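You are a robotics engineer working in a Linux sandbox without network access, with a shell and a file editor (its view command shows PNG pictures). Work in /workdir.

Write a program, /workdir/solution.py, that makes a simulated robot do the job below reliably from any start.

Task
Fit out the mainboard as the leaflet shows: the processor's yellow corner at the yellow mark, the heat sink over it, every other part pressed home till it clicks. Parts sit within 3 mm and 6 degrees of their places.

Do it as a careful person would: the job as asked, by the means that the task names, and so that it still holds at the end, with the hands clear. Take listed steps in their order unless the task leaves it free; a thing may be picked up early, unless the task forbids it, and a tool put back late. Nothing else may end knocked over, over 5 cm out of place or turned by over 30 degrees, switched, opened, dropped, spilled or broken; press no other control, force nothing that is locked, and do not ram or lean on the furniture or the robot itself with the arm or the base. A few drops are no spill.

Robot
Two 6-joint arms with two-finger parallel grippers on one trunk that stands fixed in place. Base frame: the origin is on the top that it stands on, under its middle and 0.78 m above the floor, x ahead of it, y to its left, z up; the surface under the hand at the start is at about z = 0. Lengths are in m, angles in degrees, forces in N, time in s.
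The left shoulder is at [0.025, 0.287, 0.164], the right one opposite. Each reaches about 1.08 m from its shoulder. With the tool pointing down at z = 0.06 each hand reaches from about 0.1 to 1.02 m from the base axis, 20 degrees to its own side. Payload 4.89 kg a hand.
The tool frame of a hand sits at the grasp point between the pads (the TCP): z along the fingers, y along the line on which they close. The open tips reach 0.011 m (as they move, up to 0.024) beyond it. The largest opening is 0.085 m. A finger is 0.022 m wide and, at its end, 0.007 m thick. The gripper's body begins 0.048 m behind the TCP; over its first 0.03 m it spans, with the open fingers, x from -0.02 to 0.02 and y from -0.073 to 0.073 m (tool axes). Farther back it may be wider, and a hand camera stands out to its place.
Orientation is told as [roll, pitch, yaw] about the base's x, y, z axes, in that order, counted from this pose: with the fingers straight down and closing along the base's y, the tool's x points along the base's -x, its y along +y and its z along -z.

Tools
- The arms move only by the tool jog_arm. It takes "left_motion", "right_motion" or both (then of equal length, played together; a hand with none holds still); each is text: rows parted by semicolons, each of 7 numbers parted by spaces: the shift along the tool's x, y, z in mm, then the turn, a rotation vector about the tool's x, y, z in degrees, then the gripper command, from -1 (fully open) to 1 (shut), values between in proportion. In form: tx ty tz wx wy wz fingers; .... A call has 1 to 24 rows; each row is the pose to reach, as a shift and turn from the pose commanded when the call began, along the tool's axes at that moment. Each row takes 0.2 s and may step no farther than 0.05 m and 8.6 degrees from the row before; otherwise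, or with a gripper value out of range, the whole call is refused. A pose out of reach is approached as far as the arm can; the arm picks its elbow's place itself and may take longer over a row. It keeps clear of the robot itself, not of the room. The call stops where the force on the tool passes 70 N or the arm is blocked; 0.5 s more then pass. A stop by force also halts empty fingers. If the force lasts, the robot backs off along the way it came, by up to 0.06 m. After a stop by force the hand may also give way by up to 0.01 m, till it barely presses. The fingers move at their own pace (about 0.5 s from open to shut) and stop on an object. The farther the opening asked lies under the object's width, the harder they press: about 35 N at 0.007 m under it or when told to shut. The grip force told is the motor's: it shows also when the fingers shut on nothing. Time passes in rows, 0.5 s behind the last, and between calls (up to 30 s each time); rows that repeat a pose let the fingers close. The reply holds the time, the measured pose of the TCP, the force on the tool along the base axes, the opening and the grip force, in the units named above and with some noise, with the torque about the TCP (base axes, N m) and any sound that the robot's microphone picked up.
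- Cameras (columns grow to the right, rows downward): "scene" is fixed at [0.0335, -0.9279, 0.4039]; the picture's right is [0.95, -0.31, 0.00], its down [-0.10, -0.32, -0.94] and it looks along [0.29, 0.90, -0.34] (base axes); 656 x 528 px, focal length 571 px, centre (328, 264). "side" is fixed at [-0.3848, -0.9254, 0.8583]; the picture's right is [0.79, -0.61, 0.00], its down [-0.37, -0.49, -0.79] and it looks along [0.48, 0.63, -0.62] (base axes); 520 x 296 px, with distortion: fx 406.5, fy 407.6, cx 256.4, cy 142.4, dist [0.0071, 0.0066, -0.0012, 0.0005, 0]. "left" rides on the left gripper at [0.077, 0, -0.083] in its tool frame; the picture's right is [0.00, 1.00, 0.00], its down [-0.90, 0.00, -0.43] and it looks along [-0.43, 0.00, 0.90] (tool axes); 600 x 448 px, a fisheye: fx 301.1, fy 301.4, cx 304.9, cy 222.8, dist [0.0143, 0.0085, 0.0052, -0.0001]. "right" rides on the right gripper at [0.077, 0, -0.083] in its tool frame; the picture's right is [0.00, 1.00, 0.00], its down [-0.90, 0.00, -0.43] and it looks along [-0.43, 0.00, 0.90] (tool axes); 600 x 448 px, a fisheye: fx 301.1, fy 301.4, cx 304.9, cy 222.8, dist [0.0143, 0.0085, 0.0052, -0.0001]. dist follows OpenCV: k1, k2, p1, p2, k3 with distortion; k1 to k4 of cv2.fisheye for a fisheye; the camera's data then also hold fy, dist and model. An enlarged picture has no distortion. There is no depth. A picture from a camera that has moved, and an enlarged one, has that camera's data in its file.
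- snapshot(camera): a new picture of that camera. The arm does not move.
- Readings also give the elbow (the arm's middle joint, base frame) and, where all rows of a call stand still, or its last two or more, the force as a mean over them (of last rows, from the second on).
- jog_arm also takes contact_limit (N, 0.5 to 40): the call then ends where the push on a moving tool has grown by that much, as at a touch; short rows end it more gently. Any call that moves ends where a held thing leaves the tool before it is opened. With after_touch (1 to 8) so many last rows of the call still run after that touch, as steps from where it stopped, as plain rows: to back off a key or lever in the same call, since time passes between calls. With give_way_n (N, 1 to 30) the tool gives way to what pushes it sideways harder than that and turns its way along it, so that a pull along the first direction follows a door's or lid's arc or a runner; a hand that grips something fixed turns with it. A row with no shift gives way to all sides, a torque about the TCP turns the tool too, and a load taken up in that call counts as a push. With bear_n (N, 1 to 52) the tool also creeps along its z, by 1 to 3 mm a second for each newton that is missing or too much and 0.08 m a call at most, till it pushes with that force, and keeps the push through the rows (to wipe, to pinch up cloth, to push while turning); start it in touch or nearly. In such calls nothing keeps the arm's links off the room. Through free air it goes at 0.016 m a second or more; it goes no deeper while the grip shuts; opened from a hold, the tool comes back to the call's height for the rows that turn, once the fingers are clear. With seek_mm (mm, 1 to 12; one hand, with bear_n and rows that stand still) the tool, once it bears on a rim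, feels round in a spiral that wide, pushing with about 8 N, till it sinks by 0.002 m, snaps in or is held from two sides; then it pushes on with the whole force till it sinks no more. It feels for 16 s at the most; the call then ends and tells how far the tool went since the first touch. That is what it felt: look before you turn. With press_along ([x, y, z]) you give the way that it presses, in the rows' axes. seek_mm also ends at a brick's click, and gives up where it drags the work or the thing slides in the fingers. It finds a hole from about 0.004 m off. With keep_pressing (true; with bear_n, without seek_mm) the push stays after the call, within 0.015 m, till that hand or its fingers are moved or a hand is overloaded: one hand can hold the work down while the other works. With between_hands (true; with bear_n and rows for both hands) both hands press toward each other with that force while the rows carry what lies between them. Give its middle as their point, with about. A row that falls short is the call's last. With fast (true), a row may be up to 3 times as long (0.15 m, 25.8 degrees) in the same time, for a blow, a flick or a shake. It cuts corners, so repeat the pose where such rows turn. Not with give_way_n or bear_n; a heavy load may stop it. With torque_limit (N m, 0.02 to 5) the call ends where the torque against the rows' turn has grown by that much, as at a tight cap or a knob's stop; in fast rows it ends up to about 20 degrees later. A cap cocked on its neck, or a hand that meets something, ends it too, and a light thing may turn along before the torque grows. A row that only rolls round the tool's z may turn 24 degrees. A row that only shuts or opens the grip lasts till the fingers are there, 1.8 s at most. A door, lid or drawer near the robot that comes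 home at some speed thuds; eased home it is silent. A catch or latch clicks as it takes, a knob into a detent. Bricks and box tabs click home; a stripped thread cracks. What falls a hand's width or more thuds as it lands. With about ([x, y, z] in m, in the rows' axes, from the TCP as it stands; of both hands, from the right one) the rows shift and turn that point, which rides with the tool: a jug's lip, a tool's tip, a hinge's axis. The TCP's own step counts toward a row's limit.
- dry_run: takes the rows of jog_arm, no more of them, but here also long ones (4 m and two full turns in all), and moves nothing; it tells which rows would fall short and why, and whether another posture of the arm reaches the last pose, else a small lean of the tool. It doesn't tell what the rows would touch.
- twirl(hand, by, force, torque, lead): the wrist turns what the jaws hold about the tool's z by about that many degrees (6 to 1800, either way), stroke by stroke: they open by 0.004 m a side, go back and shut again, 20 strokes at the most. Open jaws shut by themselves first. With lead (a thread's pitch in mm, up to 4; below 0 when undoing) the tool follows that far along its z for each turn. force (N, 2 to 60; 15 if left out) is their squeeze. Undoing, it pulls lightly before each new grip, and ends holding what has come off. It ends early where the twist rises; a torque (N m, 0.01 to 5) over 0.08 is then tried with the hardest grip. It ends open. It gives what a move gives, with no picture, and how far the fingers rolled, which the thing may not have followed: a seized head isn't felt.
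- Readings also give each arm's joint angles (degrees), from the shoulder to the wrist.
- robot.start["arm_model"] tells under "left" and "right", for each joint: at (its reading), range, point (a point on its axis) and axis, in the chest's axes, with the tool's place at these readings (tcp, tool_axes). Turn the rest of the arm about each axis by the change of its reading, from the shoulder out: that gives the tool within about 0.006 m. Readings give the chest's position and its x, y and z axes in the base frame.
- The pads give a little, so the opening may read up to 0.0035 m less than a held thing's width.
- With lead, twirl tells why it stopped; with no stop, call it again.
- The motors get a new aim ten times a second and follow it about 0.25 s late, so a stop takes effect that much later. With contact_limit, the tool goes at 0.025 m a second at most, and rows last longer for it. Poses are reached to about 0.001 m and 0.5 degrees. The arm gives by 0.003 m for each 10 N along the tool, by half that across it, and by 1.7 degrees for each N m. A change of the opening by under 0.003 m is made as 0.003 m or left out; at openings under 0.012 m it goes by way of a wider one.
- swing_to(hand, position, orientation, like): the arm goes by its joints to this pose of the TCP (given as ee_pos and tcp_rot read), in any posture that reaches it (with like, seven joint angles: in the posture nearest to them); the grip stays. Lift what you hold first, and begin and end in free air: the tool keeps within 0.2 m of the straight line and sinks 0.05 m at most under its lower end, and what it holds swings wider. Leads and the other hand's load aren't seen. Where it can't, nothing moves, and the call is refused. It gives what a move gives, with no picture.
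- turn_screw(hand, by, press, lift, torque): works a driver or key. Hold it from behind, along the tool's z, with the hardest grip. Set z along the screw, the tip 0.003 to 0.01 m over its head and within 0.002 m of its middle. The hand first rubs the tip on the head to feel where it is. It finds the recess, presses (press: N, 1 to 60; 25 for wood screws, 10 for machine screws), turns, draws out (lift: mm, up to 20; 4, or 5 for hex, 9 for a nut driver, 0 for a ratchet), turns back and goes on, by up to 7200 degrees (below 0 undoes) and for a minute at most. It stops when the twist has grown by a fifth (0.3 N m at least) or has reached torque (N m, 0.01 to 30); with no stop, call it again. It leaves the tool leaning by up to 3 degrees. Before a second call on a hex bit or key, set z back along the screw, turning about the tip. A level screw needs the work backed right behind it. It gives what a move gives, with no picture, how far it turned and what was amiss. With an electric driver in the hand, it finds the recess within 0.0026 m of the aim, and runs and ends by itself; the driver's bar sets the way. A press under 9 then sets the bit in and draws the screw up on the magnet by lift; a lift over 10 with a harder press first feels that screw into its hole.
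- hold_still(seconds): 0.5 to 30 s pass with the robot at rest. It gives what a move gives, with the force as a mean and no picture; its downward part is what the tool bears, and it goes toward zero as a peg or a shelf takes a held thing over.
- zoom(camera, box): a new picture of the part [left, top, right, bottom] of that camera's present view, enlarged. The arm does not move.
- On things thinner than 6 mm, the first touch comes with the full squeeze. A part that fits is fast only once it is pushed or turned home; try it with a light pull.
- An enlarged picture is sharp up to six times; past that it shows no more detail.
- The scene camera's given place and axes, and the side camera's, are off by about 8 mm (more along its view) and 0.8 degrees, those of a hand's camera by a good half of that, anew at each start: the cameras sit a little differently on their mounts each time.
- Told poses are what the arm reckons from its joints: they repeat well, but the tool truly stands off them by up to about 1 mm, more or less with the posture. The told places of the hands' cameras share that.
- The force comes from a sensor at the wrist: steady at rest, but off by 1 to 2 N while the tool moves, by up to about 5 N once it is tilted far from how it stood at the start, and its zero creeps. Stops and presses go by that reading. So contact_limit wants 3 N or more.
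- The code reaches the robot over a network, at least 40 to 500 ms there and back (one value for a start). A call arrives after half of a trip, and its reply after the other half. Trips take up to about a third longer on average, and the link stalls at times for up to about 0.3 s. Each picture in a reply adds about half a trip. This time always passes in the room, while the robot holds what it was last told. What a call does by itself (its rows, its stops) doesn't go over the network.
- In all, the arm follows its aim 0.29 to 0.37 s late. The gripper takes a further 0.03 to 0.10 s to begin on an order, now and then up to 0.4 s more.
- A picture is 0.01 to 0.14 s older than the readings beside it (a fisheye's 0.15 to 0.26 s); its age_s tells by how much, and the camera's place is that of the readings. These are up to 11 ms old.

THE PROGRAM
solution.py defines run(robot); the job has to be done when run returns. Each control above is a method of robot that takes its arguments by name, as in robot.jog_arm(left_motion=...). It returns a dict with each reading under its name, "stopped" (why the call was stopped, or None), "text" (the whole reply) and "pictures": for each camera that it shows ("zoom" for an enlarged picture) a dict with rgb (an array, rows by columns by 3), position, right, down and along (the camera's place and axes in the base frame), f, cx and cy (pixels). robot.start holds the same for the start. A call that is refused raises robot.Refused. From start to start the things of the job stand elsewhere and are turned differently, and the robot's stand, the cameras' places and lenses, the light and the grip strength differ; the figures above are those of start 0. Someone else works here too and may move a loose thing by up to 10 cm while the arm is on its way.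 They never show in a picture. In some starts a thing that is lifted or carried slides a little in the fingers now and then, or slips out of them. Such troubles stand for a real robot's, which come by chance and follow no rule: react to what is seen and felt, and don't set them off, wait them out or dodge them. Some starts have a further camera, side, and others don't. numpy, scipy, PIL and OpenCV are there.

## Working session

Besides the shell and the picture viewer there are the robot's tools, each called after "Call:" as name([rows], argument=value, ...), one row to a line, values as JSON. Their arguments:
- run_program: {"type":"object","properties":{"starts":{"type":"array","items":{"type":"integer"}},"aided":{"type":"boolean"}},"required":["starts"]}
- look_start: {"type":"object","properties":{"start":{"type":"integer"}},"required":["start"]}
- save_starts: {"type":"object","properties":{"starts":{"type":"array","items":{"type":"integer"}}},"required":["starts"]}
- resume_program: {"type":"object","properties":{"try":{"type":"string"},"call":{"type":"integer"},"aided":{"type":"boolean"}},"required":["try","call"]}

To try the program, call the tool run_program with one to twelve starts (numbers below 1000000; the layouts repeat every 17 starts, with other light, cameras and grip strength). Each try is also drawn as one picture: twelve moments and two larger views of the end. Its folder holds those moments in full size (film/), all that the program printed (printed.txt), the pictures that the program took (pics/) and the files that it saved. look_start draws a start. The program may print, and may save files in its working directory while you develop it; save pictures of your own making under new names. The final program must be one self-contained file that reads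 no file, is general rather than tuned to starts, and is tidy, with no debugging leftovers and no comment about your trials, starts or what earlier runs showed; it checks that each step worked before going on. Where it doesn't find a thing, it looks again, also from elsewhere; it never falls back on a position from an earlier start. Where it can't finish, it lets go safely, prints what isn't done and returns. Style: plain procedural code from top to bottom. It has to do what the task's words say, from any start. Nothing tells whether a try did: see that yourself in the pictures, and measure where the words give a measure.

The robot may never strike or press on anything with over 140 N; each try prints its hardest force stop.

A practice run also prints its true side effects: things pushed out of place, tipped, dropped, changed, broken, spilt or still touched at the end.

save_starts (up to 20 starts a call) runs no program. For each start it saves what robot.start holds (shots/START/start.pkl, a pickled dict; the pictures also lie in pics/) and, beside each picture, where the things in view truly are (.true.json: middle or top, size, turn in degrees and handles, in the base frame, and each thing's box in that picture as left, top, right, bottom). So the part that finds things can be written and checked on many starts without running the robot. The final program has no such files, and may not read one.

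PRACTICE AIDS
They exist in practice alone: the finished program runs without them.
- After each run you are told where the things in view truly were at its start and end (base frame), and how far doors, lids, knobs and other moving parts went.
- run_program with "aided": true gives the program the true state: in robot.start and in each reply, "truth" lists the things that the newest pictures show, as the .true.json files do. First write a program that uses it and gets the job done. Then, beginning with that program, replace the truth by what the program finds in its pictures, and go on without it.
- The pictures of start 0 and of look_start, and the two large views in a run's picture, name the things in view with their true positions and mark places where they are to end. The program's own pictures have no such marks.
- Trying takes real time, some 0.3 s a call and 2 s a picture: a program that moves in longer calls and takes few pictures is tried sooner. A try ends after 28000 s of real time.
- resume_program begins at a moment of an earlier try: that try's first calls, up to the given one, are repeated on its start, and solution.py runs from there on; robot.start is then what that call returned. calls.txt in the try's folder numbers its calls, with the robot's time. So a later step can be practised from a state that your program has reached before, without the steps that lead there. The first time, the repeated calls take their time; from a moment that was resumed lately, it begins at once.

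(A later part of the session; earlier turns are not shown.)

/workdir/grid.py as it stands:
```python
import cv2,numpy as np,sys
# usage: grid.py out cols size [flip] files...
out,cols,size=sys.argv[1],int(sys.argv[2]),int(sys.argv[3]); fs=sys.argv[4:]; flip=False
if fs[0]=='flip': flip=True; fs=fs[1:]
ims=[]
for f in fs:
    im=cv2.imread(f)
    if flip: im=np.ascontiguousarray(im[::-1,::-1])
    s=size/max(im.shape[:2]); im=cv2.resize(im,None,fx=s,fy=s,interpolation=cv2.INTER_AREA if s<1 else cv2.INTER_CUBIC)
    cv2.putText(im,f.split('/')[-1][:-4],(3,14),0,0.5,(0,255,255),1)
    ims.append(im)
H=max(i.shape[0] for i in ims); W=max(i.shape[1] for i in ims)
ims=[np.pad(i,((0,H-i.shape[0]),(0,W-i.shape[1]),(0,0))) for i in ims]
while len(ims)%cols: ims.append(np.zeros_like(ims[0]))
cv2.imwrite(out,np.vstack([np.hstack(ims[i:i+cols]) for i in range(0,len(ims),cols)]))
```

```bash
cd /workdir && cat q7.py; cat lib.py; ls -la v/t.png; cat t10.py; cat mock.py
```

```text
exec(open('lib.py').read()); VERB=False
vs=loadv('runs/022_start5/084_close_rack?.pkl'); name='rack'; things.update(vs[0]['things']); gains.update(vs[0]['gains'])
vs2=loadv('runs/022_start5/079_close_rack?.pkl'); things[name]=dict(vs2[0]['things'][name]); c=middle_of(name)
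DEBUG=lambda tag,*a: print([(round(float(s),2),p[:2,3].round(0)) for s,p in sorted(a[1],key=lambda e:-e[0])[:3]]) if tag=='find' else 0
print(find(name,vs,c-200,c+200,0),P(things[name]['pose']))
ims=[]
for v in vs:
    o=outline_view(v,name); ims+=[overlay(v,[(KINDS[name]['shape'],things[name]['pose'])]),cv2.cvtColor((np.nan_to_num(o['outline'],nan=.5)*255).astype('u1'),cv2.COLOR_GRAY2BGR)]
sheet(ims,4,size=400)
import glob,os,sys,json
for f in sorted(glob.glob('/workdir/src/*.py')): exec(compile(open(f).read(),f,'exec'))
exec(open('/workdir/dbg.py').read())
def DEBUG(*a):
    if VERB: print(*a)
VERB=True
def loadv(pat,M=None):
    vs=[]
    for f in sorted(glob.glob(pat)):
        v=pickle.load(open(f,'rb')); v['file']=f
        if 'jpg' in v: v['rgb']=np.ascontiguousarray(cv2.imdecode(v.pop('jpg'),1)[:,:,::-1])
        v['told']=v['tool']@CAMERA
        if M is not None: v['pose']=v['tool']@M[v['hand']]
        vs.append(v)
    return vs
def sheet(ims,cols,out='/workdir/v/t.png',size=None):
    if size: ims=[cv2.resize(i,None,fx=size/max(i.shape),fy=size/max(i.shape),interpolation=cv2.INTER_AREA) for i in ims]
    H=max(i.shape[0] for i in ims); W=max(i.shape[1] for i in ims)
    ims=[np.pad(i,((0,H-i.shape[0]+2),(0,W-i.shape[1]+2),(0,0))) for i in ims]
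    while len(ims)%cols: ims.append(np.zeros_like(ims[0]))
    cv2.imwrite(out,np.vstack([np.hstack(ims[i:i+cols]) for i in range(0,len(ims),cols)]))
def fit_params(gen,par,views,reaches=(2,1.5,1,.7,.5,.4),spacing=0.7,pervw=0.0):
    """gen(**par)-> list of pieces in the base frame"""
    names=list(par); x=np.array([par[k] for k in names],float); x0=x.copy(); I=np.eye(4)
    for reach in reaches:
        sh=make_shape(gen(**dict(zip(names,x))),spacing); seen=[]
        for k,v in enumerate(views):
            ch=visible_edges(sh,I,v)
            if len(ch)>3: seen.append((ch,*match_edges(sh,I,v,ch,reach),np.tile(v['pose'][:3,3],(len(ch),1))))
        ch,N,cl,E=(np.concatenate(c) for c in zip(*seen))
        def res(x):
            V=np.vstack(gen(**dict(zip(names,x)))); e=sh['ends'][ch]; P=V[e[:,0]]+sh['share'][ch]*(V[e[:,1]]-V[e[:,0]])
            return np.r_[np.sum(N*(P-E),1)*np.sqrt(cl),(x-x0)*0.03]
        x=least_squares(res,x,loss='cauchy',f_scale=0.25*reach,max_nfev=8,bounds=(x0-50,x0+50)).x
    r=res(x)[:len(ch)]
    print({k:round(float(v),2) for k,v in zip(names,x)},'score %.2f'%np.mean(cl*np.exp(-(r/.35)**2)))
    return make_shape(gen(**dict(zip(names,x))),1.0)
def placed(pieces,x,y,z=0,yaw=0,T=None):
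    M=shift(x,y,z)@turn(EZ,yaw)@(np.eye(4) if T is None else T); return [apply(M,p) for p in pieces]
def load_survey(s,run="013"):
    M=pickle.load(open(f'runs/{run}_start{s}/mount.pk','rb'))
    vs=loadv(f'runs/{run}_start{s}/sur_*.pkl',M)
    for v in vs: v['covers']=np.vstack([v['arms'],carried(v['tool'],finger_solids(v['opening'],v['opening']))])
    return vs
def mosaic(vs,low,high,z,pitch,how='median'):
    g=level_grid(low,high,z,pitch); out=[]
    for v in vs:
        px=project(v,g); ok=in_picture(v,px); ok&=sample(cmask(v),px/6)<.01
        im=sample(v['rgb'],px).astype('f4'); im[~ok]=np.nan; out.append(im)
    return np.nan_to_num(np.nanmedian(out,axis=0)).astype('u1')
def cmask(v):
    px=level_grid((0,0),(600,600),0,6)[...,:2].reshape(-1,2); eye=v['pose'][:3,3]; r=rays(v,px); r=r*(eye[2]/np.maximum(-r[:,2:],.2))
    return behind(v['covers'],eye+r,eye).reshape(100,100).astype('f4')
def truth(s):
    out=[]
    for f in glob.glob(f'/workdir/shots/{s%17}/pics/*.true.json'):
        for t in json.load(open(f))['things']:
            if not any(t['name']==u['name'] and np.linalg.norm(np.subtract(t['centre'],u['centre']))<.004 for u in out): out.append(t)
    return out
def whynot(name):
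    T=things[name]['pose']; k=things[name]['kind']; turns=np.array(HANDLING[k]['turns'])
    if HANDLING[k]['turns'] is SPINS: turns=turn(EZ,heading(T[2,:3]))@turns
    print(name,middle_of(name).round(0),'up',T[2,:3],'z',T[:3,2],'lowest %.1f'%apply(T,KINDS[k]['shape']['corners'])[:,2].min(),{n:round(float(g),1) for n in things if n!=name and (g:=gap(solids_of(name),solids_of(n),25))<25})
    for h in HANDS:
        ar=all_round(h,[name]); best=[]; known={}
        for g in HANDLING[k]['grasps']:
            if gap(carried(g["pose"], finger_solids(g["width"] + 2, g["width"] + 6)), KINDS[k]['solids'], 1) < 0.9: continue
            for n,t in enumerate(turns):
                if lean_costs((T@t)[None],g,62,0)[0]<9 and abs((T@t@g['pose'])[2,1])<.5:
                    tool=T@t@g['pose']; key=(n,g['way'])
                    if key not in known: known[key]=min(arm_room(h,p,ar) for p in (tool,tool@shift(z=-45)))
                    best.append((min(known[key]/3,gap(carried(tool,finger_solids(g['width'],g['width']+4)),ar,4)-.5),round(known[key]),g['way'],n))
        best.sort(key=lambda b:-b[0]); print('   ',h,[(round(float(b[0]),1),*b[1:]) for b in best[:3]],'ways ok',sorted({b[2][1] for b in best if b[0]>0}))
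-rw-r--r-- 1 agent agent 860414 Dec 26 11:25 v/t.png
import time,pickle,sys,glob
for f in sorted(glob.glob('/workdir/src/*.py')): exec(compile(open(f).read(),f,'exec'))
exec(open('mock.py').read()); np.set_printoptions(suppress=True,precision=2,linewidth=200)
s=int(sys.argv[1]); OUT=[]; G=[None]
def short(n): return n.replace(' heat sink','').replace('memory ','').replace('push ','').replace(' ','')
def DEBUG(tag,*a):
    if tag=='plan':
        name,plan,fx,places=a; OUT.append(f"{short(name)}>{fx and fx[:4]}"+(f"({plan[0][0]}{plan[1]['way'][1]})" if plan else '(NONE)')); G[0]=plan and plan[1]
    elif tag=='note' and a[0] in('TROUBLE','no move','putting back'): OUT.append('!!'+str(a))
def zoom(hand,points): now['robot'].pics+=1; return {}
def fit_thing(name,*a,**k): return things[name]['pose'],1.0
def see_in_hand(hand): things[held[hand][0]]['pose']=tool_of(hand)@held[hand][1]
def find(*a,**k): return True
def filled(*a): return 1
def load_on(h): return 0
def outline_view(*a): return 0
def press(hand,*a,**k): now['clicks']+=1
def look_over_bench(): things.update(pickle.load(open(f'runs/013_start{s}/things.pk','rb'))); now['hand']='right'; return []
_o=opening_of
def opening_of(hand): return max(_o(hand),G[0]['width'] if G[0] and opening_asked[hand]<G[0]["width"]-1 else 0)
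_s=slide
def slide(hand,goal,stride=20,**o): return _s(hand,shift(z=2.5)@goal if stride==3 else goal,stride,**o)
_l=look_round
def look_round(hand,points,name=None,count=2,*a):
    v=_l(hand,points,name,count,*a)
    if len(v)<count: OUT.append(f'[{len(v)} views {name} {hand}]')
    return v
_r=route
def route(hand,goal):
    r=_r(hand,goal)
    if r is None and held[hand] and len(sys.argv)>2:
        ar=np.vstack([standing_about(),arm_solids(OTHER[hand])]); st=aim_of(hand)
        print('NOROUTE',hand,st[:3,3],joints_for(hand,st).round(0),'->',goal[:3,3],why(hand,goal,ar)); pickle.dump((things,held,now['reply'],commanded,opening_asked,goal,hand),open('noroute.pk','wb')); sys.exit()
    return r
m=Mock(pickle.load(open(f'shots/{s}/start.pkl','rb'))); t0=time.time(); run(m); print(s,'calls',m.calls,'pics',m.pics,'clock %.0f cpu %.0f'%(m.r['clock'],time.time()-t0),' '.join(o for o in OUT if '>boar' not in o and '>roun' not in o or 'card' in o))
# kinematic stand-in for the robot (dev only)
class Mock:
    def __init__(s,start):
        s.start=start; s.r=dict(start); s.r['stopped']=None; s.r['text']=''; s.rows=0; s.calls=0; s.pics=0
    class Refused(Exception): pass
    def dry_run(s,**kw): return dict(text='')
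    def jog_arm(s,**kw):
        s.calls+=1; r=dict(s.r)
        for h in HANDS:
            if h+'_motion' in kw:
                rows=[np.array(x.split(),float) for x in kw[h+'_motion'].split(';')]; prev=np.zeros(7)
                for x in rows:
                    d=to_step(inverse(from_step(prev[:6]))@from_step(x[:6])); assert np.linalg.norm(d[:3])<=50 and np.linalg.norm(d[3:])<=8.6,d; prev=x
                s.rows+=len(rows); T=tool_of(h)@from_step(rows[-1][:6]); r['clock']+=.2*len(rows)+.8
                r[h+'_ee_pos']=T[:3,3]/1000; r[h+'_tcp_rot']=Rotation.from_matrix((T@DOWN)[:3,:3]).as_euler('xyz',degrees=True)
                q=joints_for(h,T)
                if q is not None: r[h+'_joint angles']=np.insert(q,2,0)
                r[h+'_width']=.085*(1-rows[-1][6])/2
        s.r=r; return r
def why(hand,tool,around):
    q=joints_for(hand,tool)
    if q is None: return 'IK'
    links, body = arm_at(hand, q)[1], carried(tool, HAND_BODY)
    return q.round(0),np.round([gap(body, around) - 5, gap(links[2:], around) - 12, gap(body, links[3:5]) - 5,gap(np.vstack([body, links[4:]]), links[:2]) - 10],1)
```

View /workdir/v/t.png

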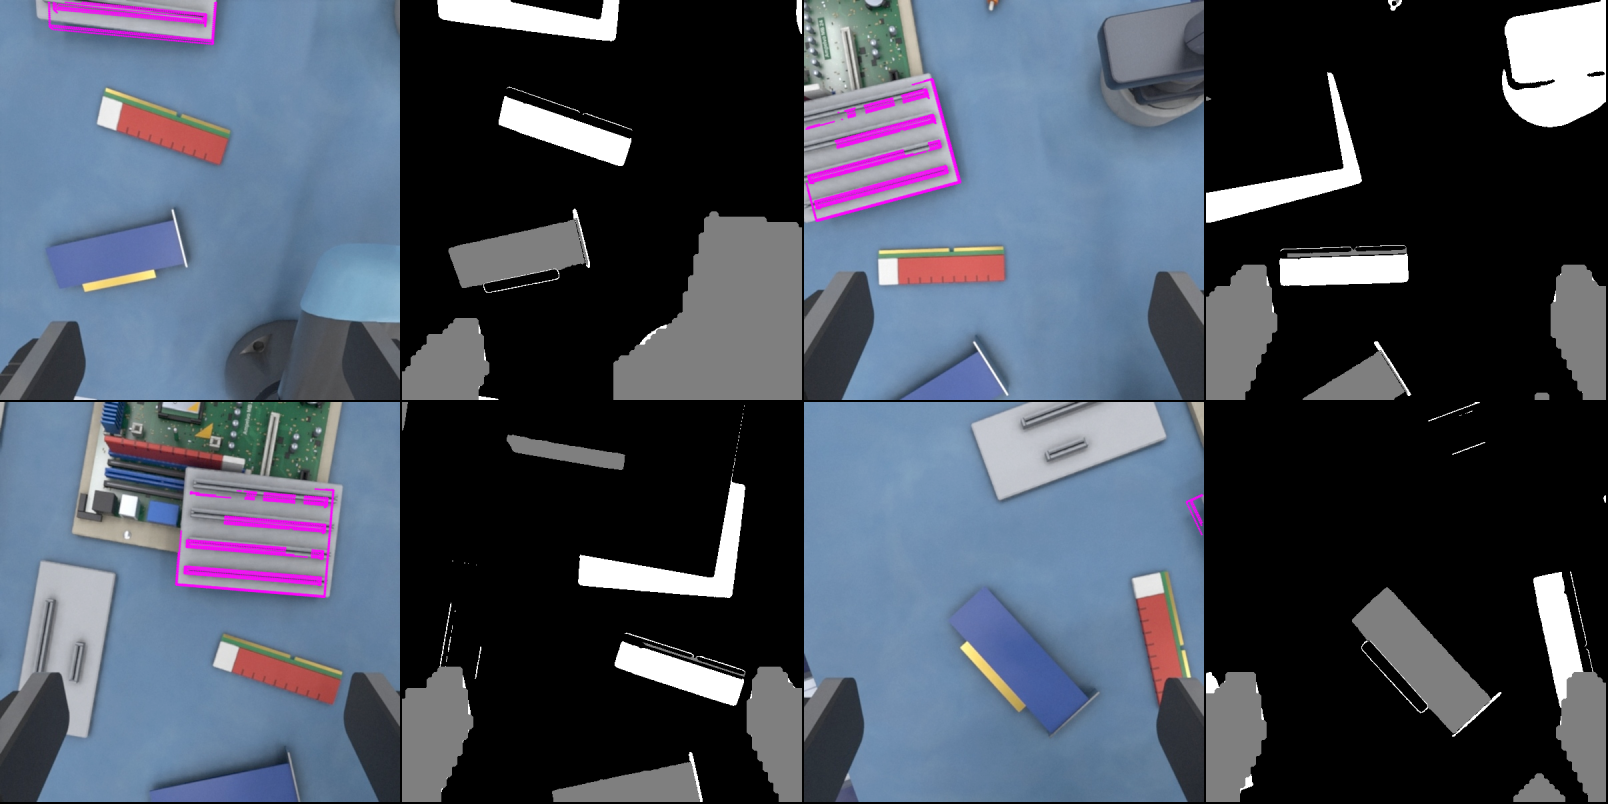

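```bash
cd /workdir && grep -n "" runs/022_start5/log.txt | sed -n '60,175p' | cut -c1-210
```

```text
60:[250] pressed [ 460.2 -128.2   48.5] F [-2.7 -0.6 31.4] w 14.0 heard: snap  [-0.2 -0.6 -0.1 -0.7 -0.4 -0.1]
61:[253] open [ 460.2 -128.2   48.5] F [-0.1  0.1  0.4] w 23.4  
62:[255] !! jog left fell short [] [ 459. -126.   78.] []
63:[263] 018_seated_regulator1 moved [-0.   0.1  0.4  0.7  0.4 -0.1] score 0.84 TRUE- [-0.3  0.4 -0. ] tilt 0
64:[263] note offset [-0.31 -0.37  0.26 -0.05 -0.04 -0.22]
65:[263] note DONE regulator heat sink
66:[278] 019_close_chipset 2 [1.02, 0.98, 0.9] at [ 152.1 -532.8    9. ] up [-0.  0.  1.] x [-0.49 -0.87 -0.  ] TRUE- [-0.1 -0.2  0. ] tilt 0
67:[278] == PLAN chipset heat sink right (0, 45, 0) cost 1.36 to None [385. 120.   0.   0.   0. 180.] cpu 17
68:[287] 020_pre_chipset moved [-0.1  0.  -0.   0.  -0.  -0.1] score 0.80 TRUE- [ 0.  -0.2  0. ] tilt 0
69:[293] down [ 162.3 -539.    29.4] F [1.  1.7 1.7] w 48.3  
70:[294] shut [ 162.4 -539.1   29.5] F [1.1 1.3 1.6] w 33.9  
71:[296] lifted [ 162.5 -538.8   53.5] F [0.5 1.8 0.8] w 33.9  
72:[296] note load 0.8
73:[306] 021_hand_chipset moved [ 0.   0.1 -0.1  0.2 -0.   0. ] score 0.61 TRUE- [-0.2  0.2 -1.8] tilt 1 before TRUE- [-0.2  0.4 -1.9] tilt 1
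74:[310] touch [385.4 131.7  31.8] F [-1.6  1.6 -1.9] w 33.9 touch [-0.4  0.4  2.2  0.  -0.  -0.2]
75:[312] open [385.4 131.7  31.8] F [-1.6  1.5 -3.7] w 43.7  
76:[321] 022_close_chipset 2 [1.11, 0.99, 0.99] at [385.2 119.6   9. ] up [-0.  0.  1.] x [ 1. -0.  0.] TRUE- [-0.2  0.4  0. ] tilt 0
77:[321] == PLAN chipset heat sink right (1, 0, 0) cost 1.09 to board [-115.  -80.   14.    0.    0.  180.] cpu 20
78:[327] 023_pre_chipset moved [ 0.3  0.4 -0.1 -0.   0.  -0. ] score 0.86 TRUE- [-0.4  0.   0.1] tilt 0
79:[332] down [385.7 120.2  31.1] F [0.3 0.2 0.4] w 48.3  
80:[334] shut [385.7 120.2  31.1] F [0.6 0.5 0.9] w 33.9  
81:[336] lifted [385.4 120.2  55.6] F [-0.3  0.1 -0.3] w 33.9  
82:[336] note load 0.3
83:[342] 024_hand_chipset moved [-0.   0.  -0.2  0.   0.2 -0. ] score 0.85 TRUE- [-0.   0.1  0.4] tilt 0 before TRUE- [-0.   0.1  0.2] tilt 0
84:[342] 025_seat_board moved [-0.8 -0.4  0.1 -0.  -0.   0. ] score 0.68
85:[347] touch [ 280.4 -180.6   46.9] F [-0.6  0.1  0.8] w 33.9 touch [-0.4 -0.   1.6 -0.2  0.  -0. ]
86:[349] press [ 280.4 -180.6   46.8] F [-1.7 -0.3  6.9] w 33.9  
87:[349] light [ 280.4 -180.6   46.8] F [-1.7 -0.3  6.9] w 33.9  [-0.4  0.   1.5 -0.1  0.   0.1]
88:[351] press [ 280.5 -180.7   44.5] F [-4.1  1.7 29.4] w 33.9 heard: snap  
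89:[351] pressed [ 280.5 -180.7   44.5] F [-4.1  1.7 29.4] w 33.9 heard: snap  [-0.7 -0.1 -0.8 -0.5  0.4  0.1]
90:[354] open [ 280.5 -180.7   44.5] F [-0.5 -0.4  0.6] w 43.7  
91:[355] !! jog right fell short [] [ 278. -182.   79.] []
92:[363] 026_seated_chipset moved [-0.4  0.   0.1 -0.2  1.2  0.1] score 0.85 TRUE- [-0.   0.5  0.8] tilt 0
93:[363] note offset [ 0.08  0.05 -0.66  0.28  0.73  0.2 ]
94:[363] note DONE chipset heat sink
95:[375] 027_close_beeper 2 [1.14, 1.13, 1.06] at [ 188.5 -351.9    7. ] up [0.98 0.19 0.  ] x [ 0. -0. -1.] TRUE- [-0.5 -0.1 -0. ] tilt 90
96:[375] == PLAN beeper right (1, -45, 0) cost 2.63 to tray [ 100. -144.   15.    0.    0.   90.] cpu 24
97:[384] 028_pre_beeper moved [-0.4 -0.1  0.  -0.   0.   0.1] score 0.76 TRUE- [-0.1 -0.  -0. ] tilt 90
98:[388] down [ 202.4 -348.7   26.4] F [-0.8  3.4 -0.8] w 28.0  
99:[390] shut [ 202.3 -348.7   26.3] F [-0.8  3.3 -0.8] w 13.6  
100:[392] lifted [ 202.  -348.7   51.7] F [-0.8  3.1 -1.6] w 13.6  
101:[392] note load 0.5
102:[401] 029_hand_beeper moved [-0.  -0.1 -0.  -0.6 -0.   0. ] score 0.67 TRUE- [ 0.  -0.9  0.6] tilt 1 before TRUE- [ 0.  -1.   0.5] tilt 1
103:[401] 030_seat_tray moved [-0.2 -0.   0.   0.   0.   0. ] score 0.57
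104:[406] touch [ 372.4 -475.6   32.4] F [ 3.1 -0.1  4.8] w 13.6 touch [ 0.6 -0.3  0.2 -0.1  0.1  0.1]
105:[407] open [ 372.4 -475.6   32.3] F [ 2.9 -0.3  4. ] w 23.1  
106:[417] 031_close_beeper 2 [1.19, 1.17, 1.17] at [ 372.4 -457.3   17.9] up [ 0. -0.  1.] x [ 0.94  0.35 -0.  ] TRUE- [ 0.6  0.3 -0.9] tilt 0
107:[417] == PLAN beeper right (1, 0, 1) cost 2.33 to board [-91. -46.  19.  -0.  -0. -90.] cpu 26
108:[421] 032_pre_beeper moved [-0.3 -0.1 -0.  -0.  -0.   0. ] score 0.89 TRUE- [ 0.9  0.4 -0.8] tilt 0
109:[426] down [ 371.3 -457.5   41.6] F [0.  0.  0.6] w 28.0  
110:[428] shut [ 371.3 -457.4   41.7] F [-0.2  0.5  1. ] w 14.0  
111:[430] lifted [ 372.  -457.4   66.5] F [-0.3  0.1 -1. ] w 14.0  
112:[430] note load 0.8
113:[437] 033_hand_beeper moved [-0.  -0.3 -0.3 -0.2  0.   0. ] score 0.71 TRUE- [ 0.6  0.6 -0.7] tilt 0 before TRUE- [ 0.6  0.3 -1. ] tilt 0
114:[437] 034_seat_board moved [ 0.3  0.3  0.  -0.  -0.   0.1] score 0.67
115:[442] touch [ 304.3 -146.9   48.4] F [-0.5 -0.1  1.3] w 14.0 touch [0.  0.1 2.1 0.1 0.2 0.1]
116:[444] press [ 304.5 -147.2   48.3] F [-1.2  1.5  9. ] w 14.0  
117:[444] light [ 304.5 -147.2   48.3] F [-1.2  1.5  9. ] w 14.0  [0.3 0.3 2.  0.1 0.3 0.1]
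118:[446] press [ 303.9 -147.5   42.9] F [-2.6  1.5 24.1] w 14.0 heard: snap  
119:[446] pressed [ 303.9 -147.5   42.9] F [-2.6  1.5 24.1] w 14.0 heard: snap  [ 0.5 -0.2 -3.4  0.3  0.5 -0.1]
120:[448] open [ 303.9 -147.5   42.9] F [0.1 0.1 0.2] w 24.5  
121:[450] !! jog right fell short [] [ 302. -149.   78.] []
122:[458] 035_seated_beeper moved [ 0.4  0.5  3.5 -0.4  0.   0. ] score 0.86 TRUE- [-0.4  0.2 -0.2] tilt 0
123:[458] note offset [ 0.2   0.03  0.1   0.05 -0.23 -0.  ]
124:[458] note DONE beeper
125:[469] 036_close_coincell 2 [1.56, 1.55, 1.55] at [ 272.6 -369.9   16.4] up [ 0. -0.  1.] x [ 0.99  0.12 -0.  ] TRUE- [ 0.4 -0.1  0.6] tilt 0
126:[469] == PLAN coin cell left (1, 0, 0) cost 2.19 to board [-129.  -26.   17.    0.    0.  -75.] cpu 28
127:[487] 037_pre_coincell moved [ 0.8 -0.3  0.  -0.   0.   0. ] score 0.86 TRUE- [-0.5  0.2  0.5] tilt 0
128:[492] down [ 273.9 -370.1   38.5] F [ 0.5  0.  -0.1] w 33.9  
129:[494] shut [ 273.8 -370.1   38.4] F [-0.1  0.2  0.1] w 19.9  
130:[496] lifted [ 273.5 -370.8   63. ] F [ 0.4 -0.3 -0.1] w 19.9  
131:[496] note load 0.7
132:[502] 038_hand_coincell moved [ 0.1 -0.5  0.5 -0.4 -0.1 -0. ] score 0.56 TRUE- [-0.6  0.7  0.7] tilt 6 before TRUE- [-0.5  0.2  1.2] tilt 6
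133:[502] 039_seat_board moved [ 0.5 -0.1  0.1  0.  -0.  -0.1] score 0.54
134:[507] touch [ 266.6 -126.3   44.3] F [0.2 0.2 1.1] w 19.9 touch [ 0.5 -0.   4.4  0.1  0.1 -0.1]
135:[509] open [ 266.5 -126.3   44.2] F [ 0.3 -0.1  0.4] w 30.1  
136:[517] 040_seated_coincell moved [ 0.1  0.9 -3.3  0.   0.1 -0.2] score 0.86 TRUE- [-0.8 -0.2  0.4] tilt 0
137:[517] note offset [0.16 0.45 1.09 0.09 0.08 0.  ]
138:[522] tips [ 267.  -126.    45.6] F [ 0.1 -0.9  1.3] w 0.0 touch 
139:[524] shut [ 266.9 -125.9   45.7] F [0.4 0.1 0.4] w 0.0  
140:[526] press [ 266.9 -126.3   43.9] F [-2.9  4.7 30.5] w 0.0 heard: snap  
141:[529] !! jog left fell short [] [ 266. -125.   75.] []
142:[536] 041_seated_coincell moved [ 0.  -0.3 -0.6  0.   0.1 -0.1] score 0.87 TRUE- [-0.8  0.1  0. ] tilt 0
143:[536] note offset [0.17 0.13 0.46 0.11 0.2  0.  ]
144:[536] note DONE coin cell
145:[544] 042_close_stick1 2 [1.44, 1.44, 1.43] at [239.4  83.4  26.1] up [0. 0. 1.] x [ 0.99 -0.14  0.  ] TRUE- [-1.4  0.6 -0.1] tilt 0
146:[544] == PLAN memory stick 1 left (1, 0, 1) cost 0.89 to board [ -5. -66.  14.   0.   0.   0.] cpu 31
147:[550] 043_pre_stick1 moved [-0.1  0.1 -0.  -0.  -0.2 -0.1] score 0.71 TRUE- [-1.3  0.5 -0. ] tilt 0
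148:[555] down [239.1  83.5  54.3] F [-0.3 -0.2 -0.5] w 15.0  
149:[556] shut [239.   83.5  54.2] F [-0.1 -0.2  0.3] w 5.3  
150:[558] lifted [238.9  83.7  79. ] F [ 0.  -1.1 -0.9] w 5.3  
151:[558] note load 0.5
152:[565] 044_hand_stick1 moved [-0.1  0.   0.  -0.   0.1  0. ] score 0.37 TRUE- [-0.8 -0.4 -4.9] tilt 0 before TRUE- [-1.  -0.4 -4.9] tilt 0
153:[565] 045_seat_board moved [-0.1 -0.1 -0.  -0.  -0.  -0. ] score 0.57
154:[570] touch [ 390.6 -166.4   70.5] F [ 0.  -1.2 -0.6] w 5.3 touch [ 0.4 -0.2 10.3 -0.1 -0.2  0.1]
155:[572] press [ 390.6 -166.4   69.7] F [-2.8 -0.6  8.4] w 5.3  
156:[572] light [ 390.6 -166.4   69.7] F [-2.8 -0.6  8.4] w 5.3  [ 0.5 -0.3  9.5 -0.3 -0.3  0.1]
157:[590] press [ 389.6 -168.5   67.8] F [0.4 0.1 5.9] w 5.3  
158:[590] sought [ 389.6 -168.5   67.8] F [0.4 0.1 5.9] w 5.3  [ 0.3 -0.4  7.6  2.3 -1.3 -1. ]
159:[590]    TEXT: left joints allow a turn about the tool's z of: [40.0, -300.0] | the left tool went since the first touch: [-0.0008, -0.0022, -0.0018] | head pan, tilt: [-13.6, 60.3]
160:[591] note put failed doesn't go in
161:[593] 046_hand_stick1 moved [ 0.1  0.  -0.  -0.  -0.4  0. ] score 0.41 TRUE- [-1.3 -0.2 -4. ] tilt 0 before TRUE- [-1.2 -0.2 -4. ] tilt 0
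162:[593] 047_seat_board moved [-0.3  0.2 -0.  -0.  -0.   0. ] score 0.60
163:[598] touch [ 390.9 -165.9   68.8] F [ 1.8 -0.9 -2.6] w 5.3 touch [ 0.9  0.3  8.6  0.1 -0.2 -0.3]
164:[600] press [ 391.  -166.1   68.2] F [1.7 1.1 7.3] w 5.3  
165:[600] light [ 391.  -166.1   68.2] F [1.7 1.1 7.3] w 5.3  [ 1.   0.1  8.   0.1 -0.2 -0.3]
166:[606] press [ 392.6 -165.9   68. ] F [-0.9 -1.3 -0.3] w 5.3 stopped in row 5 (left hand): it sank and bears again, or is held from two sides; the commanded pose is now the measured one 
167:[606] sought [ 392.6 -165.9   68. ] F [-0.9 -1.3 -0.3] w 5.3 stopped in row 5 (left hand): it sank and bears again, or is held from two sides; the commanded pose is now the measured one [ 1.8 -0.2  7.8 -0.5
168:[606]    TEXT: left joints allow a turn about the tool's z of: [40.0, -300.0] | the left tool went since the first touch: [0.0017, 0.0002, -0.0004] | head pan, tilt: [-13.6, 60.3] | stopped in row 5 (left h
169:[607] note put failed doesn't go in
170:[607] note setting down rack [238.85  84.12   8.2 ]
171:[612] 048_hand_stick1 moved [-0.2  0.   0.   0.1  0.6  0. ] score 0.35 TRUE- [-0.6  0.5 -7.8] tilt 1 before TRUE- [-0.8  0.5 -7.8] tilt 1
172:[612] 049_seat_rack moved [ 0.1 -0.5 -0.1 -0.   0.  -0. ] score 0.39
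173:[616] touch [238.4  83.4  62.5] F [ 0.1 -0.5  0.7] w 5.3 touch [-0.4 -0.2  8.3 -0.  -0.1 -0.1]
174:[618] press [238.5  83.6  62.4] F [-2.4 -0.9  8.2] w 5.3  
175:[618] light [238.5  83.6  62.4] F [-2.4 -0.9  8.2] w 5.3  [-0.2 -0.2  8.2 -0.2 -0.2 -0.1]
```

```bash
cd /workdir && grep -n "" runs/022_start5/log.txt | sed -n '176,275p' | grep -v TEXT | cut -c1-190
```

```text
176:[627] press [233.9  80.   61.5] F [-0.6  0.3  1. ] w 5.3 stopped in row 5 (left hand): it sank and bears again, or is held from two sides; the commanded pose is now the measured one 
177:[627] sought [233.9  80.   61.5] F [-0.6  0.3  1. ] w 5.3 stopped in row 5 (left hand): it sank and bears again, or is held from two sides; the commanded pose is now the measured one [-4
179:[628] note setting down rack [238.85  84.12   8.2 ]
180:[636] 050_hand_stick1 moved [ 0.1 -0.   0.   0.   0.  -0. ] score 0.37 TRUE- [-0.3 -0.1 -6.8] tilt 1 before TRUE- [-0.2 -0.1 -6.8] tilt 1
181:[636] 051_seat_rack moved [-0.   0.2  0.   0.  -0.  -0. ] score 0.28
182:[645] open [239.2  83.4  68.7] F [ 0.4 -0.1 -0.2] w 16.1  
183:[646] note TROUBLE memory stick 1 doesn't go in
184:[653] 052_close_stick1 2 [1.21, 1.21, 1.21] at [237.2  67.2  14.7] up [-0.14 -0.98 -0.12] x [-0.99  0.13  0.02] TRUE- [-0.2 -0.2  0.3] tilt 97
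185:[653] note HAND OVER left (2, 180, 1) [330.     0.   130.    -0.   -68.88 166.3 ] 4
186:[662] 053_pre_stick1 moved [ 0.  -0.2 -0.1  0.   0.1 -0.3] score 0.61 TRUE- [-0.2 -0.   0.3] tilt 97
187:[668] down [185.7  72.2  36.8] F [ 0.  -0.5  0.7] w 49.3  
188:[669] shut [185.5  68.6  41.3] F [-2.3 -9.1  7.7] w 22.7  
189:[680] 054_close_stick2 2 [1.52, 1.52, 1.52] at [239.5 110.3  26. ] up [-0.  0.  1.] x [ 0.99 -0.16  0.  ] TRUE- [-0.5  0.7 -0. ] tilt 0
190:[680] == PLAN memory stick 2 left (1, 0, 0) cost 0.89 to board [ -5. -66.  14.   0.   0.   0.] cpu 41
191:[686] 055_pre_stick2 moved [-0.1  0.5 -0.  -0.1  0.1 -0.1] score 0.67 TRUE- [-0.4  0.2  0. ] tilt 0
192:[691] down [239.6 110.7  54.9] F [ 0.  -0.5  0.1] w 19.6  
193:[692] shut [239.5 110.7  54.9] F [-0.2 -0.7  0.2] w 5.3  
194:[694] lifted [239.6 110.6  79.4] F [-0.1  0.2 -0.3] w 5.3  
195:[694] note load 0.3
196:[701] 056_hand_stick2 moved [-0.5  0.  -0.3 -0.   1.4  0.1] score 0.39 TRUE- [-0.8 -0.3 -2.6] tilt 1 before TRUE- [-1.3 -0.3 -2.9] tilt 1
197:[701] 057_seat_board moved [ 0.1 -0.2 -0.1  0.  -0.  -0. ] score 0.50
198:[706] touch [ 389.8 -166.3   69.7] F [ 0.  -0.6 -0.4] w 5.3 touch [-0.2  0.2  8.5  0.2 -0.1  0.1]
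199:[708] press [ 389.9 -166.5   68.6] F [-2.5 -0.9  8.5] w 5.3  
200:[708] light [ 389.9 -166.5   68.6] F [-2.5 -0.9  8.5] w 5.3  [ 0.  -0.1  7.4  0.1 -0.2  0.1]
201:[725] press [ 390.  -165.3   67. ] F [-7.4 -0.5  7.4] w 5.9  
202:[725] sought [ 390.  -165.3   67. ] F [-7.4 -0.5  7.4] w 5.9  [ 0.4  0.3  5.8 -0.9 -0.6 -2. ]
204:[727] press [ 391.  -164.9   61.6] F [-6.2  0.9 29.9] w 5.6 heard: snap  
205:[727] pressed [ 391.  -164.9   61.6] F [-6.2  0.9 29.9] w 5.6 heard: snap  [ 2.   0.2  0.5 -1.4 -1.3 -1.5]
206:[730] open [ 391.  -164.8   61.6] F [-0.3  0.3  0.2] w 16.1  
207:[732] !! jog left fell short [] [ 389. -163.   93.] []
208:[740] 058_seated_stick2 moved [-0.2  0.  -1.   0.9  1.3  1.2] score 0.63 TRUE- [-1.7 -0.4  0.6] tilt 1
209:[740] note offset [ 1.43  0.58 -0.54 -0.51 -0.02 -0.25]
210:[740] note DONE memory stick
211:[749] 059_close_stick3 2 [1.58, 1.58, 1.58] at [243.8 137.   26. ] up [-0.  0.  1.] x [ 0.99 -0.16  0.  ] TRUE- [-0.8  0.  -0. ] tilt 0
212:[749] == PLAN memory stick 3 left (1, 0, 0) cost 0.89 to board [ -5. -88.  14.   0.   0.   0.] cpu 44
213:[754] 060_pre_stick3 moved [-0.1  0.5 -0.1 -0.1  0.1  0.1] score 0.69 TRUE- [-0.7 -0.4  0. ] tilt 0
214:[759] down [243.5 137.2  53.8] F [-0.1 -0.1  0.5] w 15.7  
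215:[760] shut [243.6 137.2  53.9] F [0.3 0.3 0.8] w 5.3  
216:[763] lifted [243.4 137.1  79. ] F [ 0.3 -0.3 -0.9] w 5.3  
217:[763] note load 1.2
218:[770] 061_hand_stick3 moved [-0.1  0.   0.1 -0.   0.2  0.1] score 0.49 TRUE- [-1.3 -0.4 -0. ] tilt 0 before TRUE- [-1.4 -0.4  0. ] tilt 0
219:[770] 062_seat_board moved [ 0.6  0.1  0.1 -0.   0.  -0. ] score 0.52
220:[775] touch [ 390.7 -188.4   65.4] F [ 0.3  0.  -0.2] w 5.3 touch [ 0.1 -0.2  5.5 -0.1 -0.1 -0.1]
221:[777] press [ 390.7 -188.4   64.4] F [-2.2 -0.2  8.2] w 5.3  
222:[777] light [ 390.7 -188.4   64.4] F [-2.2 -0.2  8.2] w 5.3  [ 0.1 -0.4  4.5 -0.3 -0.1 -0. ]
223:[779] press [ 390.8 -188.    58.6] F [-1.9  1.5 30.1] w 5.3 heard: snap  
224:[779] pressed [ 390.8 -188.    58.6] F [-1.9  1.5 30.1] w 5.3 heard: snap  [ 0.5 -0.2 -1.3 -0.6 -0.5 -0. ]
225:[782] open [ 390.8 -187.9   58.6] F [-0.3  0.1 -0.1] w 10.1  
226:[783] !! jog left fell short [] [ 389. -186.   88.] []
227:[792] 063_seated_stick3 moved [ 0.2  0.1  0.9 -0.1  0.5 -0.1] score 0.68 TRUE- [-1.4  0.2  0.4] tilt 0
228:[792] note offset [ 0.61 -0.17 -0.4  -0.72  0.02 -0.11]
229:[792] note DONE memory stick
230:[801] 064_close_stick4 2 [1.64, 1.64, 1.64] at [247.8 163.7  26. ] up [-0.  0.  1.] x [ 0.99 -0.16  0.  ] TRUE- [-0.8  0.3 -0. ] tilt 0
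231:[801] == PLAN memory stick 4 left (1, 0, 0) cost 0.89 to board [-5. 66. 14.  0.  0.  0.] cpu 47
232:[806] 065_pre_stick4 moved [-0.   0.2  0.  -0.   0.1 -0.1] score 0.68 TRUE- [-0.8  0.1 -0. ] tilt 0
233:[811] down [247.5 163.8  54.4] F [-0.1 -0.2  0.3] w 18.9  
234:[812] shut [247.4 163.8  54.4] F [-0.1  0.3  1.3] w 5.3  
235:[814] lifted [247.5 164.1  79.3] F [ 0.3 -0.4 -0.4] w 5.3  
236:[814] note load 0.7
237:[821] 066_hand_stick4 moved [-0.   0.   0.1 -0.   0.3 -0.2] score 0.47 TRUE- [-0.8  0.1  0.4] tilt 0 before TRUE- [-0.9  0.2  0.5] tilt 0
238:[821] 067_seat_board moved [ 0.2  0.1 -0.1  0.   0.  -0. ] score 0.56
239:[826] touch [390.7 -34.5  65.8] F [0.  0.4 0.1] w 5.3 touch [ 0.  -0.2  5.5  0.1  0.1  0. ]
240:[828] press [390.6 -34.5  65.7] F [-2.   1.8  8.5] w 5.3  
241:[828] light [390.6 -34.5  65.7] F [-2.   1.8  8.5] w 5.3  [ 0.  -0.2  5.4  0.1  0.   0. ]
242:[830] press [390.6 -34.2  59.5] F [-1.4  1.4 30.7] w 5.3 heard: snap  
243:[830] pressed [390.6 -34.2  59.5] F [-1.4  1.4 30.7] w 5.3 heard: snap  [ 0.3 -0.2 -0.8 -0.3 -0.4  0. ]
244:[832] open [390.6 -34.1  59.5] F [ 0.1 -0.2  0. ] w 16.1  
245:[834] !! jog left fell short [] [389. -33.  91.] []
246:[841] 068_seated_stick4 moved [ 0.1 -0.3  0.4 -0.3  0.5  0.1] score 0.65 TRUE- [-1.4  0.6  0.4] tilt 0
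247:[841] note offset [ 0.3  -0.63 -0.38 -0.67  0.11  0.11]
248:[841] note DONE memory stick
249:[849] 069_close_stick1 2 [1.27, 1.19, 1.17] at [237.4  70.   13.9] up [-0.16 -0.98 -0.12] x [-0.99  0.16 -0.02] TRUE- [ 0.6 -1.   1.1] tilt 97
250:[849] note HAND OVER left (2, 180, 1) [330.     0.   130.    -0.   -68.88 166.3 ] 4
251:[862] 070_pre_stick1 moved [-0.3 -0.5 -0.2  0.1  0.4 -0.1] score 0.57 TRUE- [ 0.9 -0.5  1.3] tilt 97
252:[867] down [184.8  76.2  30.1] F [ 0.3 -0.3  0.8] w 50.4  
253:[868] shut [184.9  76.2  30.3] F [0.3 0.4 1.4] w 36.0  
254:[871] lifted [185.4  76.3  55.3] F [ 0.5  0.  -1.8] w 36.0  
255:[871] note load 2.2
256:[877] 071_hand_stick1 moved [-0.1 -0.1 -0.1  0.1 -0.   0.1] score 0.45 TRUE- [0.5 1.2 0.6] tilt 46 before TRUE- [0.4 1.1 0.6] tilt 46
257:[889] 072_pre_stick1 moved [ 0.5  1.1 -0.3  0.2  0.2 -0.9] score 0.64 TRUE- [ 0.  -0.9  1. ] tilt 46
258:[894] down [349.9 -31.5 161.5] F [ 2.6 -0.7  3.9] w 19.6  
259:[896] shut [349.8 -31.4 161.4] F [2.4 0.  4. ] w 5.3  
260:[897] open [278.3   0.  155. ] F [ 0.6 -0.4 -1.3] w 46.5  
261:[906] lifted [350.2 -31.4 186.2] F [ 2.1 -0.5  2.3] w 5.3  
262:[906] note load 0.9
263:[906] note offer (1, 0, 1) None
264:[906] note setting down rack [238.95  83.75   8.17]
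265:[912] 073_hand_stick1 moved [ 0.4 -0.1 -0.2 -0.1 -1.  -0. ] score 0.54 TRUE- [ 0.5 -0.  -1.5] tilt 3 before TRUE- [ 0.8 -0.1 -1.7] tilt 3
266:[912] 074_seat_rack moved [ 0.1 -0.1 -0.   0.  -0.  -0. ] score 0.08
267:[912] note setting down rack [242.6  110.5    8.17]
268:[916] 075_hand_stick1 moved [ 0.2 -0.  -0.1 -0.  -0.2 -0. ] score 0.57 TRUE- [ 0.3  0.3 -1. ] tilt 2 before TRUE- [ 0.4  0.3 -1.1] tilt 2
269:[916] 076_seat_rack moved [-0. -0. -0. -0. -0. -0.] score 0.08
270:[916] note setting down rack [246.24 137.25   8.17]
271:[920] 077_hand_stick1 moved [ 0.1 -0.  -0.1 -0.  -0.   0. ] score 0.57 TRUE- [ 0.4  0.3 -1.3] tilt 2 before TRUE- [ 0.5  0.3 -1.4] tilt 2
272:[920] 078_seat_rack moved [ 0.1  0.1 -0.   0.  -0.   0. ] score 0.09
273:[925] open [265.  134.6  49.3] F [-0.8  0.3 -0.1] w 16.1  
274:[934] find rack [0.17, 0.17, 0.13]
275:[934] 079_close_rack 2 [0.17, 0.17, 0.13] at [244.4 123.9   8. ] up [-0.  0.  1.] x [-0.99  0.13 -0.  ]
```

```bash
cd /workdir && python3 grid.py v/t.png 4 400 runs/022_start5/044_hand_stick1a.jpg runs/022_start5/048_hand_stick1a.jpg runs/022_start5/056_hand_stick2a.jpg runs/022_start5/061_hand_stick3a.jpg runs/022_start5/066_hand_stick4a.jpg runs/022_start5/073_hand_stick1a.jpg runs/022_start5/038_hand_coincella.jpg runs/022_start5/033_hand_beepera.jpg; grep -h "note load" runs/0{18,19,20,21,22}_start*/log.txt | awk '{print $4}' | sort -n | uniq -c | tr '\n' ';'; ls runs
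```

```text
      1 -0.7;      2 -0.4;      2 -0.2;      4 -0.1;      6 0.0;      3 0.1;      5 0.2;     10 0.3;     11 0.4;     11 0.5;     13 0.6;     13 0.7;     11 0.8;     10 0.9;      6 1.0;      8 1.1;      2 1.2;      3 1.3;      3 1.4;      3 1.6;      2 1.7;      1 1.8;      1 1.9;      1 2.2;      1 2.3;      1 2.6;      1 2.9;      1 3.0;002_start1
003_start1
004_start1
005_start1
006_start1
007_start1
008_start1
009_start1
010_start1
011_start1
012_start0
012_start1
012_start2
012_start3
013_start0
013_start1
013_start10
013_start11
013_start2
013_start3
013_start4
013_start5
013_start6
013_start7
013_start8
013_start9
014_start0
014_start1
014_start2
014_start8
015_start3
016_start0
016_start1
016_start2
016_start3
016_start4
016_start5
016_start6
016_start7
017_start0
018_start0
018_start1
018_start2
018_start8
019_start0
020_start0
020_start1
020_start2
020_start7
021_start3
021_start4
021_start5
021_start6
022_start3
022_start4
022_start5
022_start6grep: runs/019_start*/log.txt: No such file or directory
```

View /workdir/v/t.png

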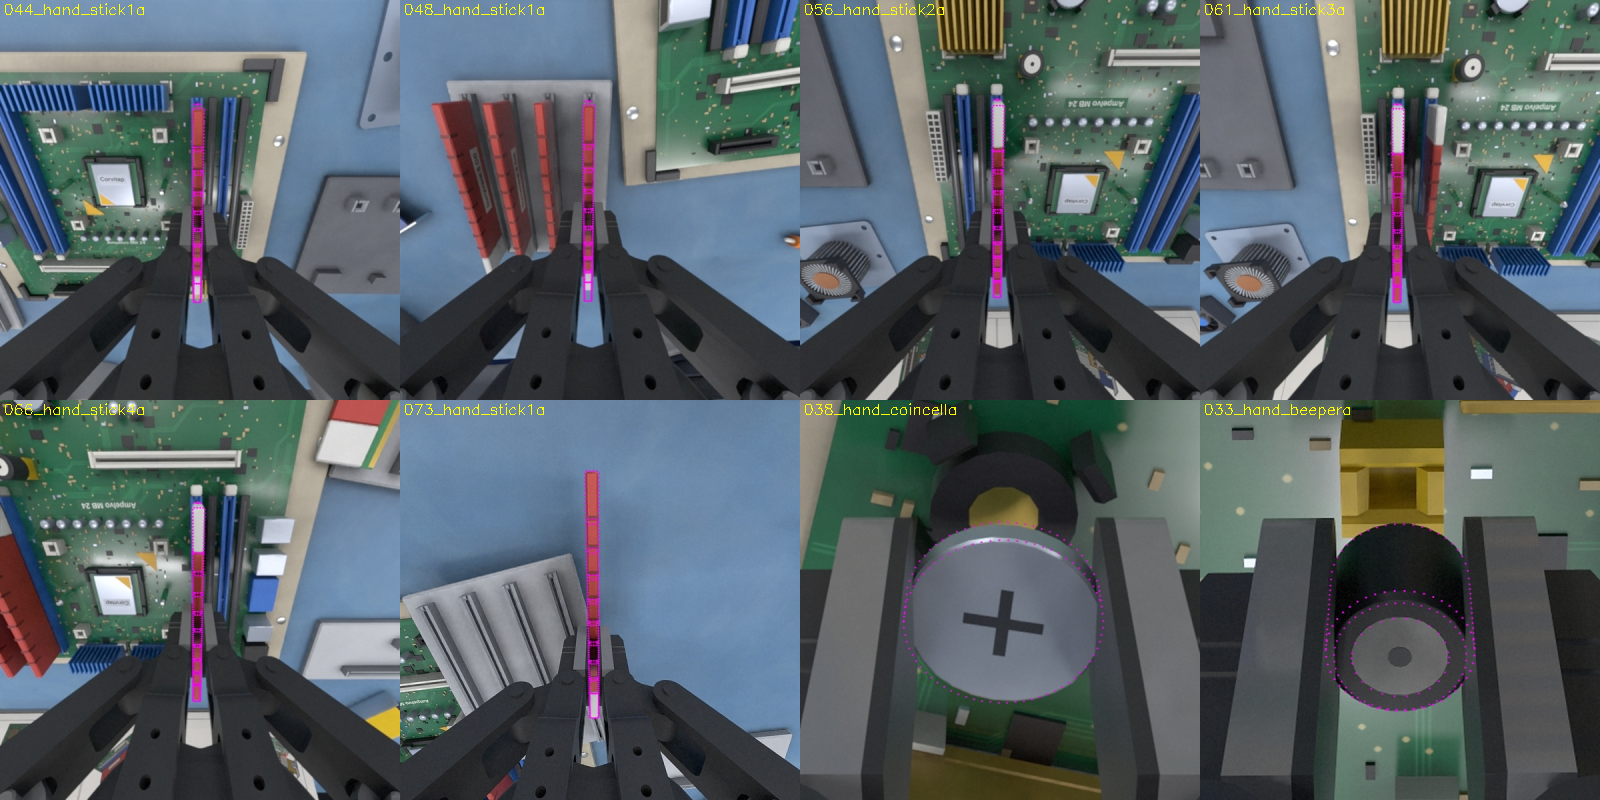

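```bash
cd /workdir && for f in runs/0{20,21,22}_start*/log.txt; do awk -v f=$f '/PLAN|HAND OVER/{p=$0} /note load/{ if ($4>1.2) print f, $4, substr(p,1,70)}' $f; done
```

```text
runs/020_start0/log.txt 1.7 [101] == PLAN blue card left (0, 0, 0) cost 2.31 to board [-95.  47.  
runs/020_start1/log.txt 1.8 [161] == PLAN blue card left (1, 100, 0) cost 4.86 to None [570. 464. 
runs/020_start1/log.txt 1.9 [193] == PLAN blue card left (1, 70, 0) cost 4.87 to board [-95.  47. 
runs/020_start2/log.txt 1.6 [76] == PLAN blue card left (1, 80, 1) cost 4.84 to None [ 531.  449. 
runs/020_start2/log.txt 1.7 [116] == PLAN blue card left (1, 70, 0) cost 4.87 to board [-95.  47. 
runs/021_start3/log.txt 1.4 [523] note HAND OVER right (2, 180, 0) [330.   0. 130. -45.   0.   0.]
runs/021_start6/log.txt 2.9 [10] == PLAN round heat sink right (0, 0, 1) cost 1.91 to board [ 0.  
runs/021_start6/log.txt 2.3 [86] == PLAN round heat sink left (1, 0, 1) cost 1.91 to board [  0.  
runs/021_start6/log.txt 1.4 [365] == PLAN fan right (1, 0, 0) cost 1.13 to round heat sink [  0.  
runs/022_start4/log.txt 1.3 [431] == PLAN memory stick 3 left (1, 0, 0) cost 0.89 to board [-5. 66
runs/022_start4/log.txt 2.6 [525] == PLAN round heat sink right (0, 0, 1) cost 1.91 to board [ 0. 
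runs/022_start4/log.txt 1.4 [1056] == PLAN blue card left (1, 30, 1) cost 4.93 to board [-95.  47.
runs/022_start5/log.txt 2.2 [849] note HAND OVER left (2, 180, 1) [330.     0.   130.    -0.   -68
runs/022_start6/log.txt 1.6 [234] == PLAN regulator heat sink 2 right (0, 0, 1) cost 0.92 to board
runs/022_start6/log.txt 1.6 [632] == PLAN memory stick 3 right (1, 0, 0) cost 0.89 to board [-5. 6
runs/022_start6/log.txt 3.0 [768] == PLAN round heat sink right (0, 0, 1) cost 1.91 to board [ 0. 
runs/022_start6/log.txt 1.3 [896] == PLAN push pin 2 right (1, -60, 1) cost 2.50 to tray [ 100. -1
runs/022_start6/log.txt 1.3 [1062] == PLAN push pin 4 right (1, 0, 1) cost 2.16 to round heat sink
```

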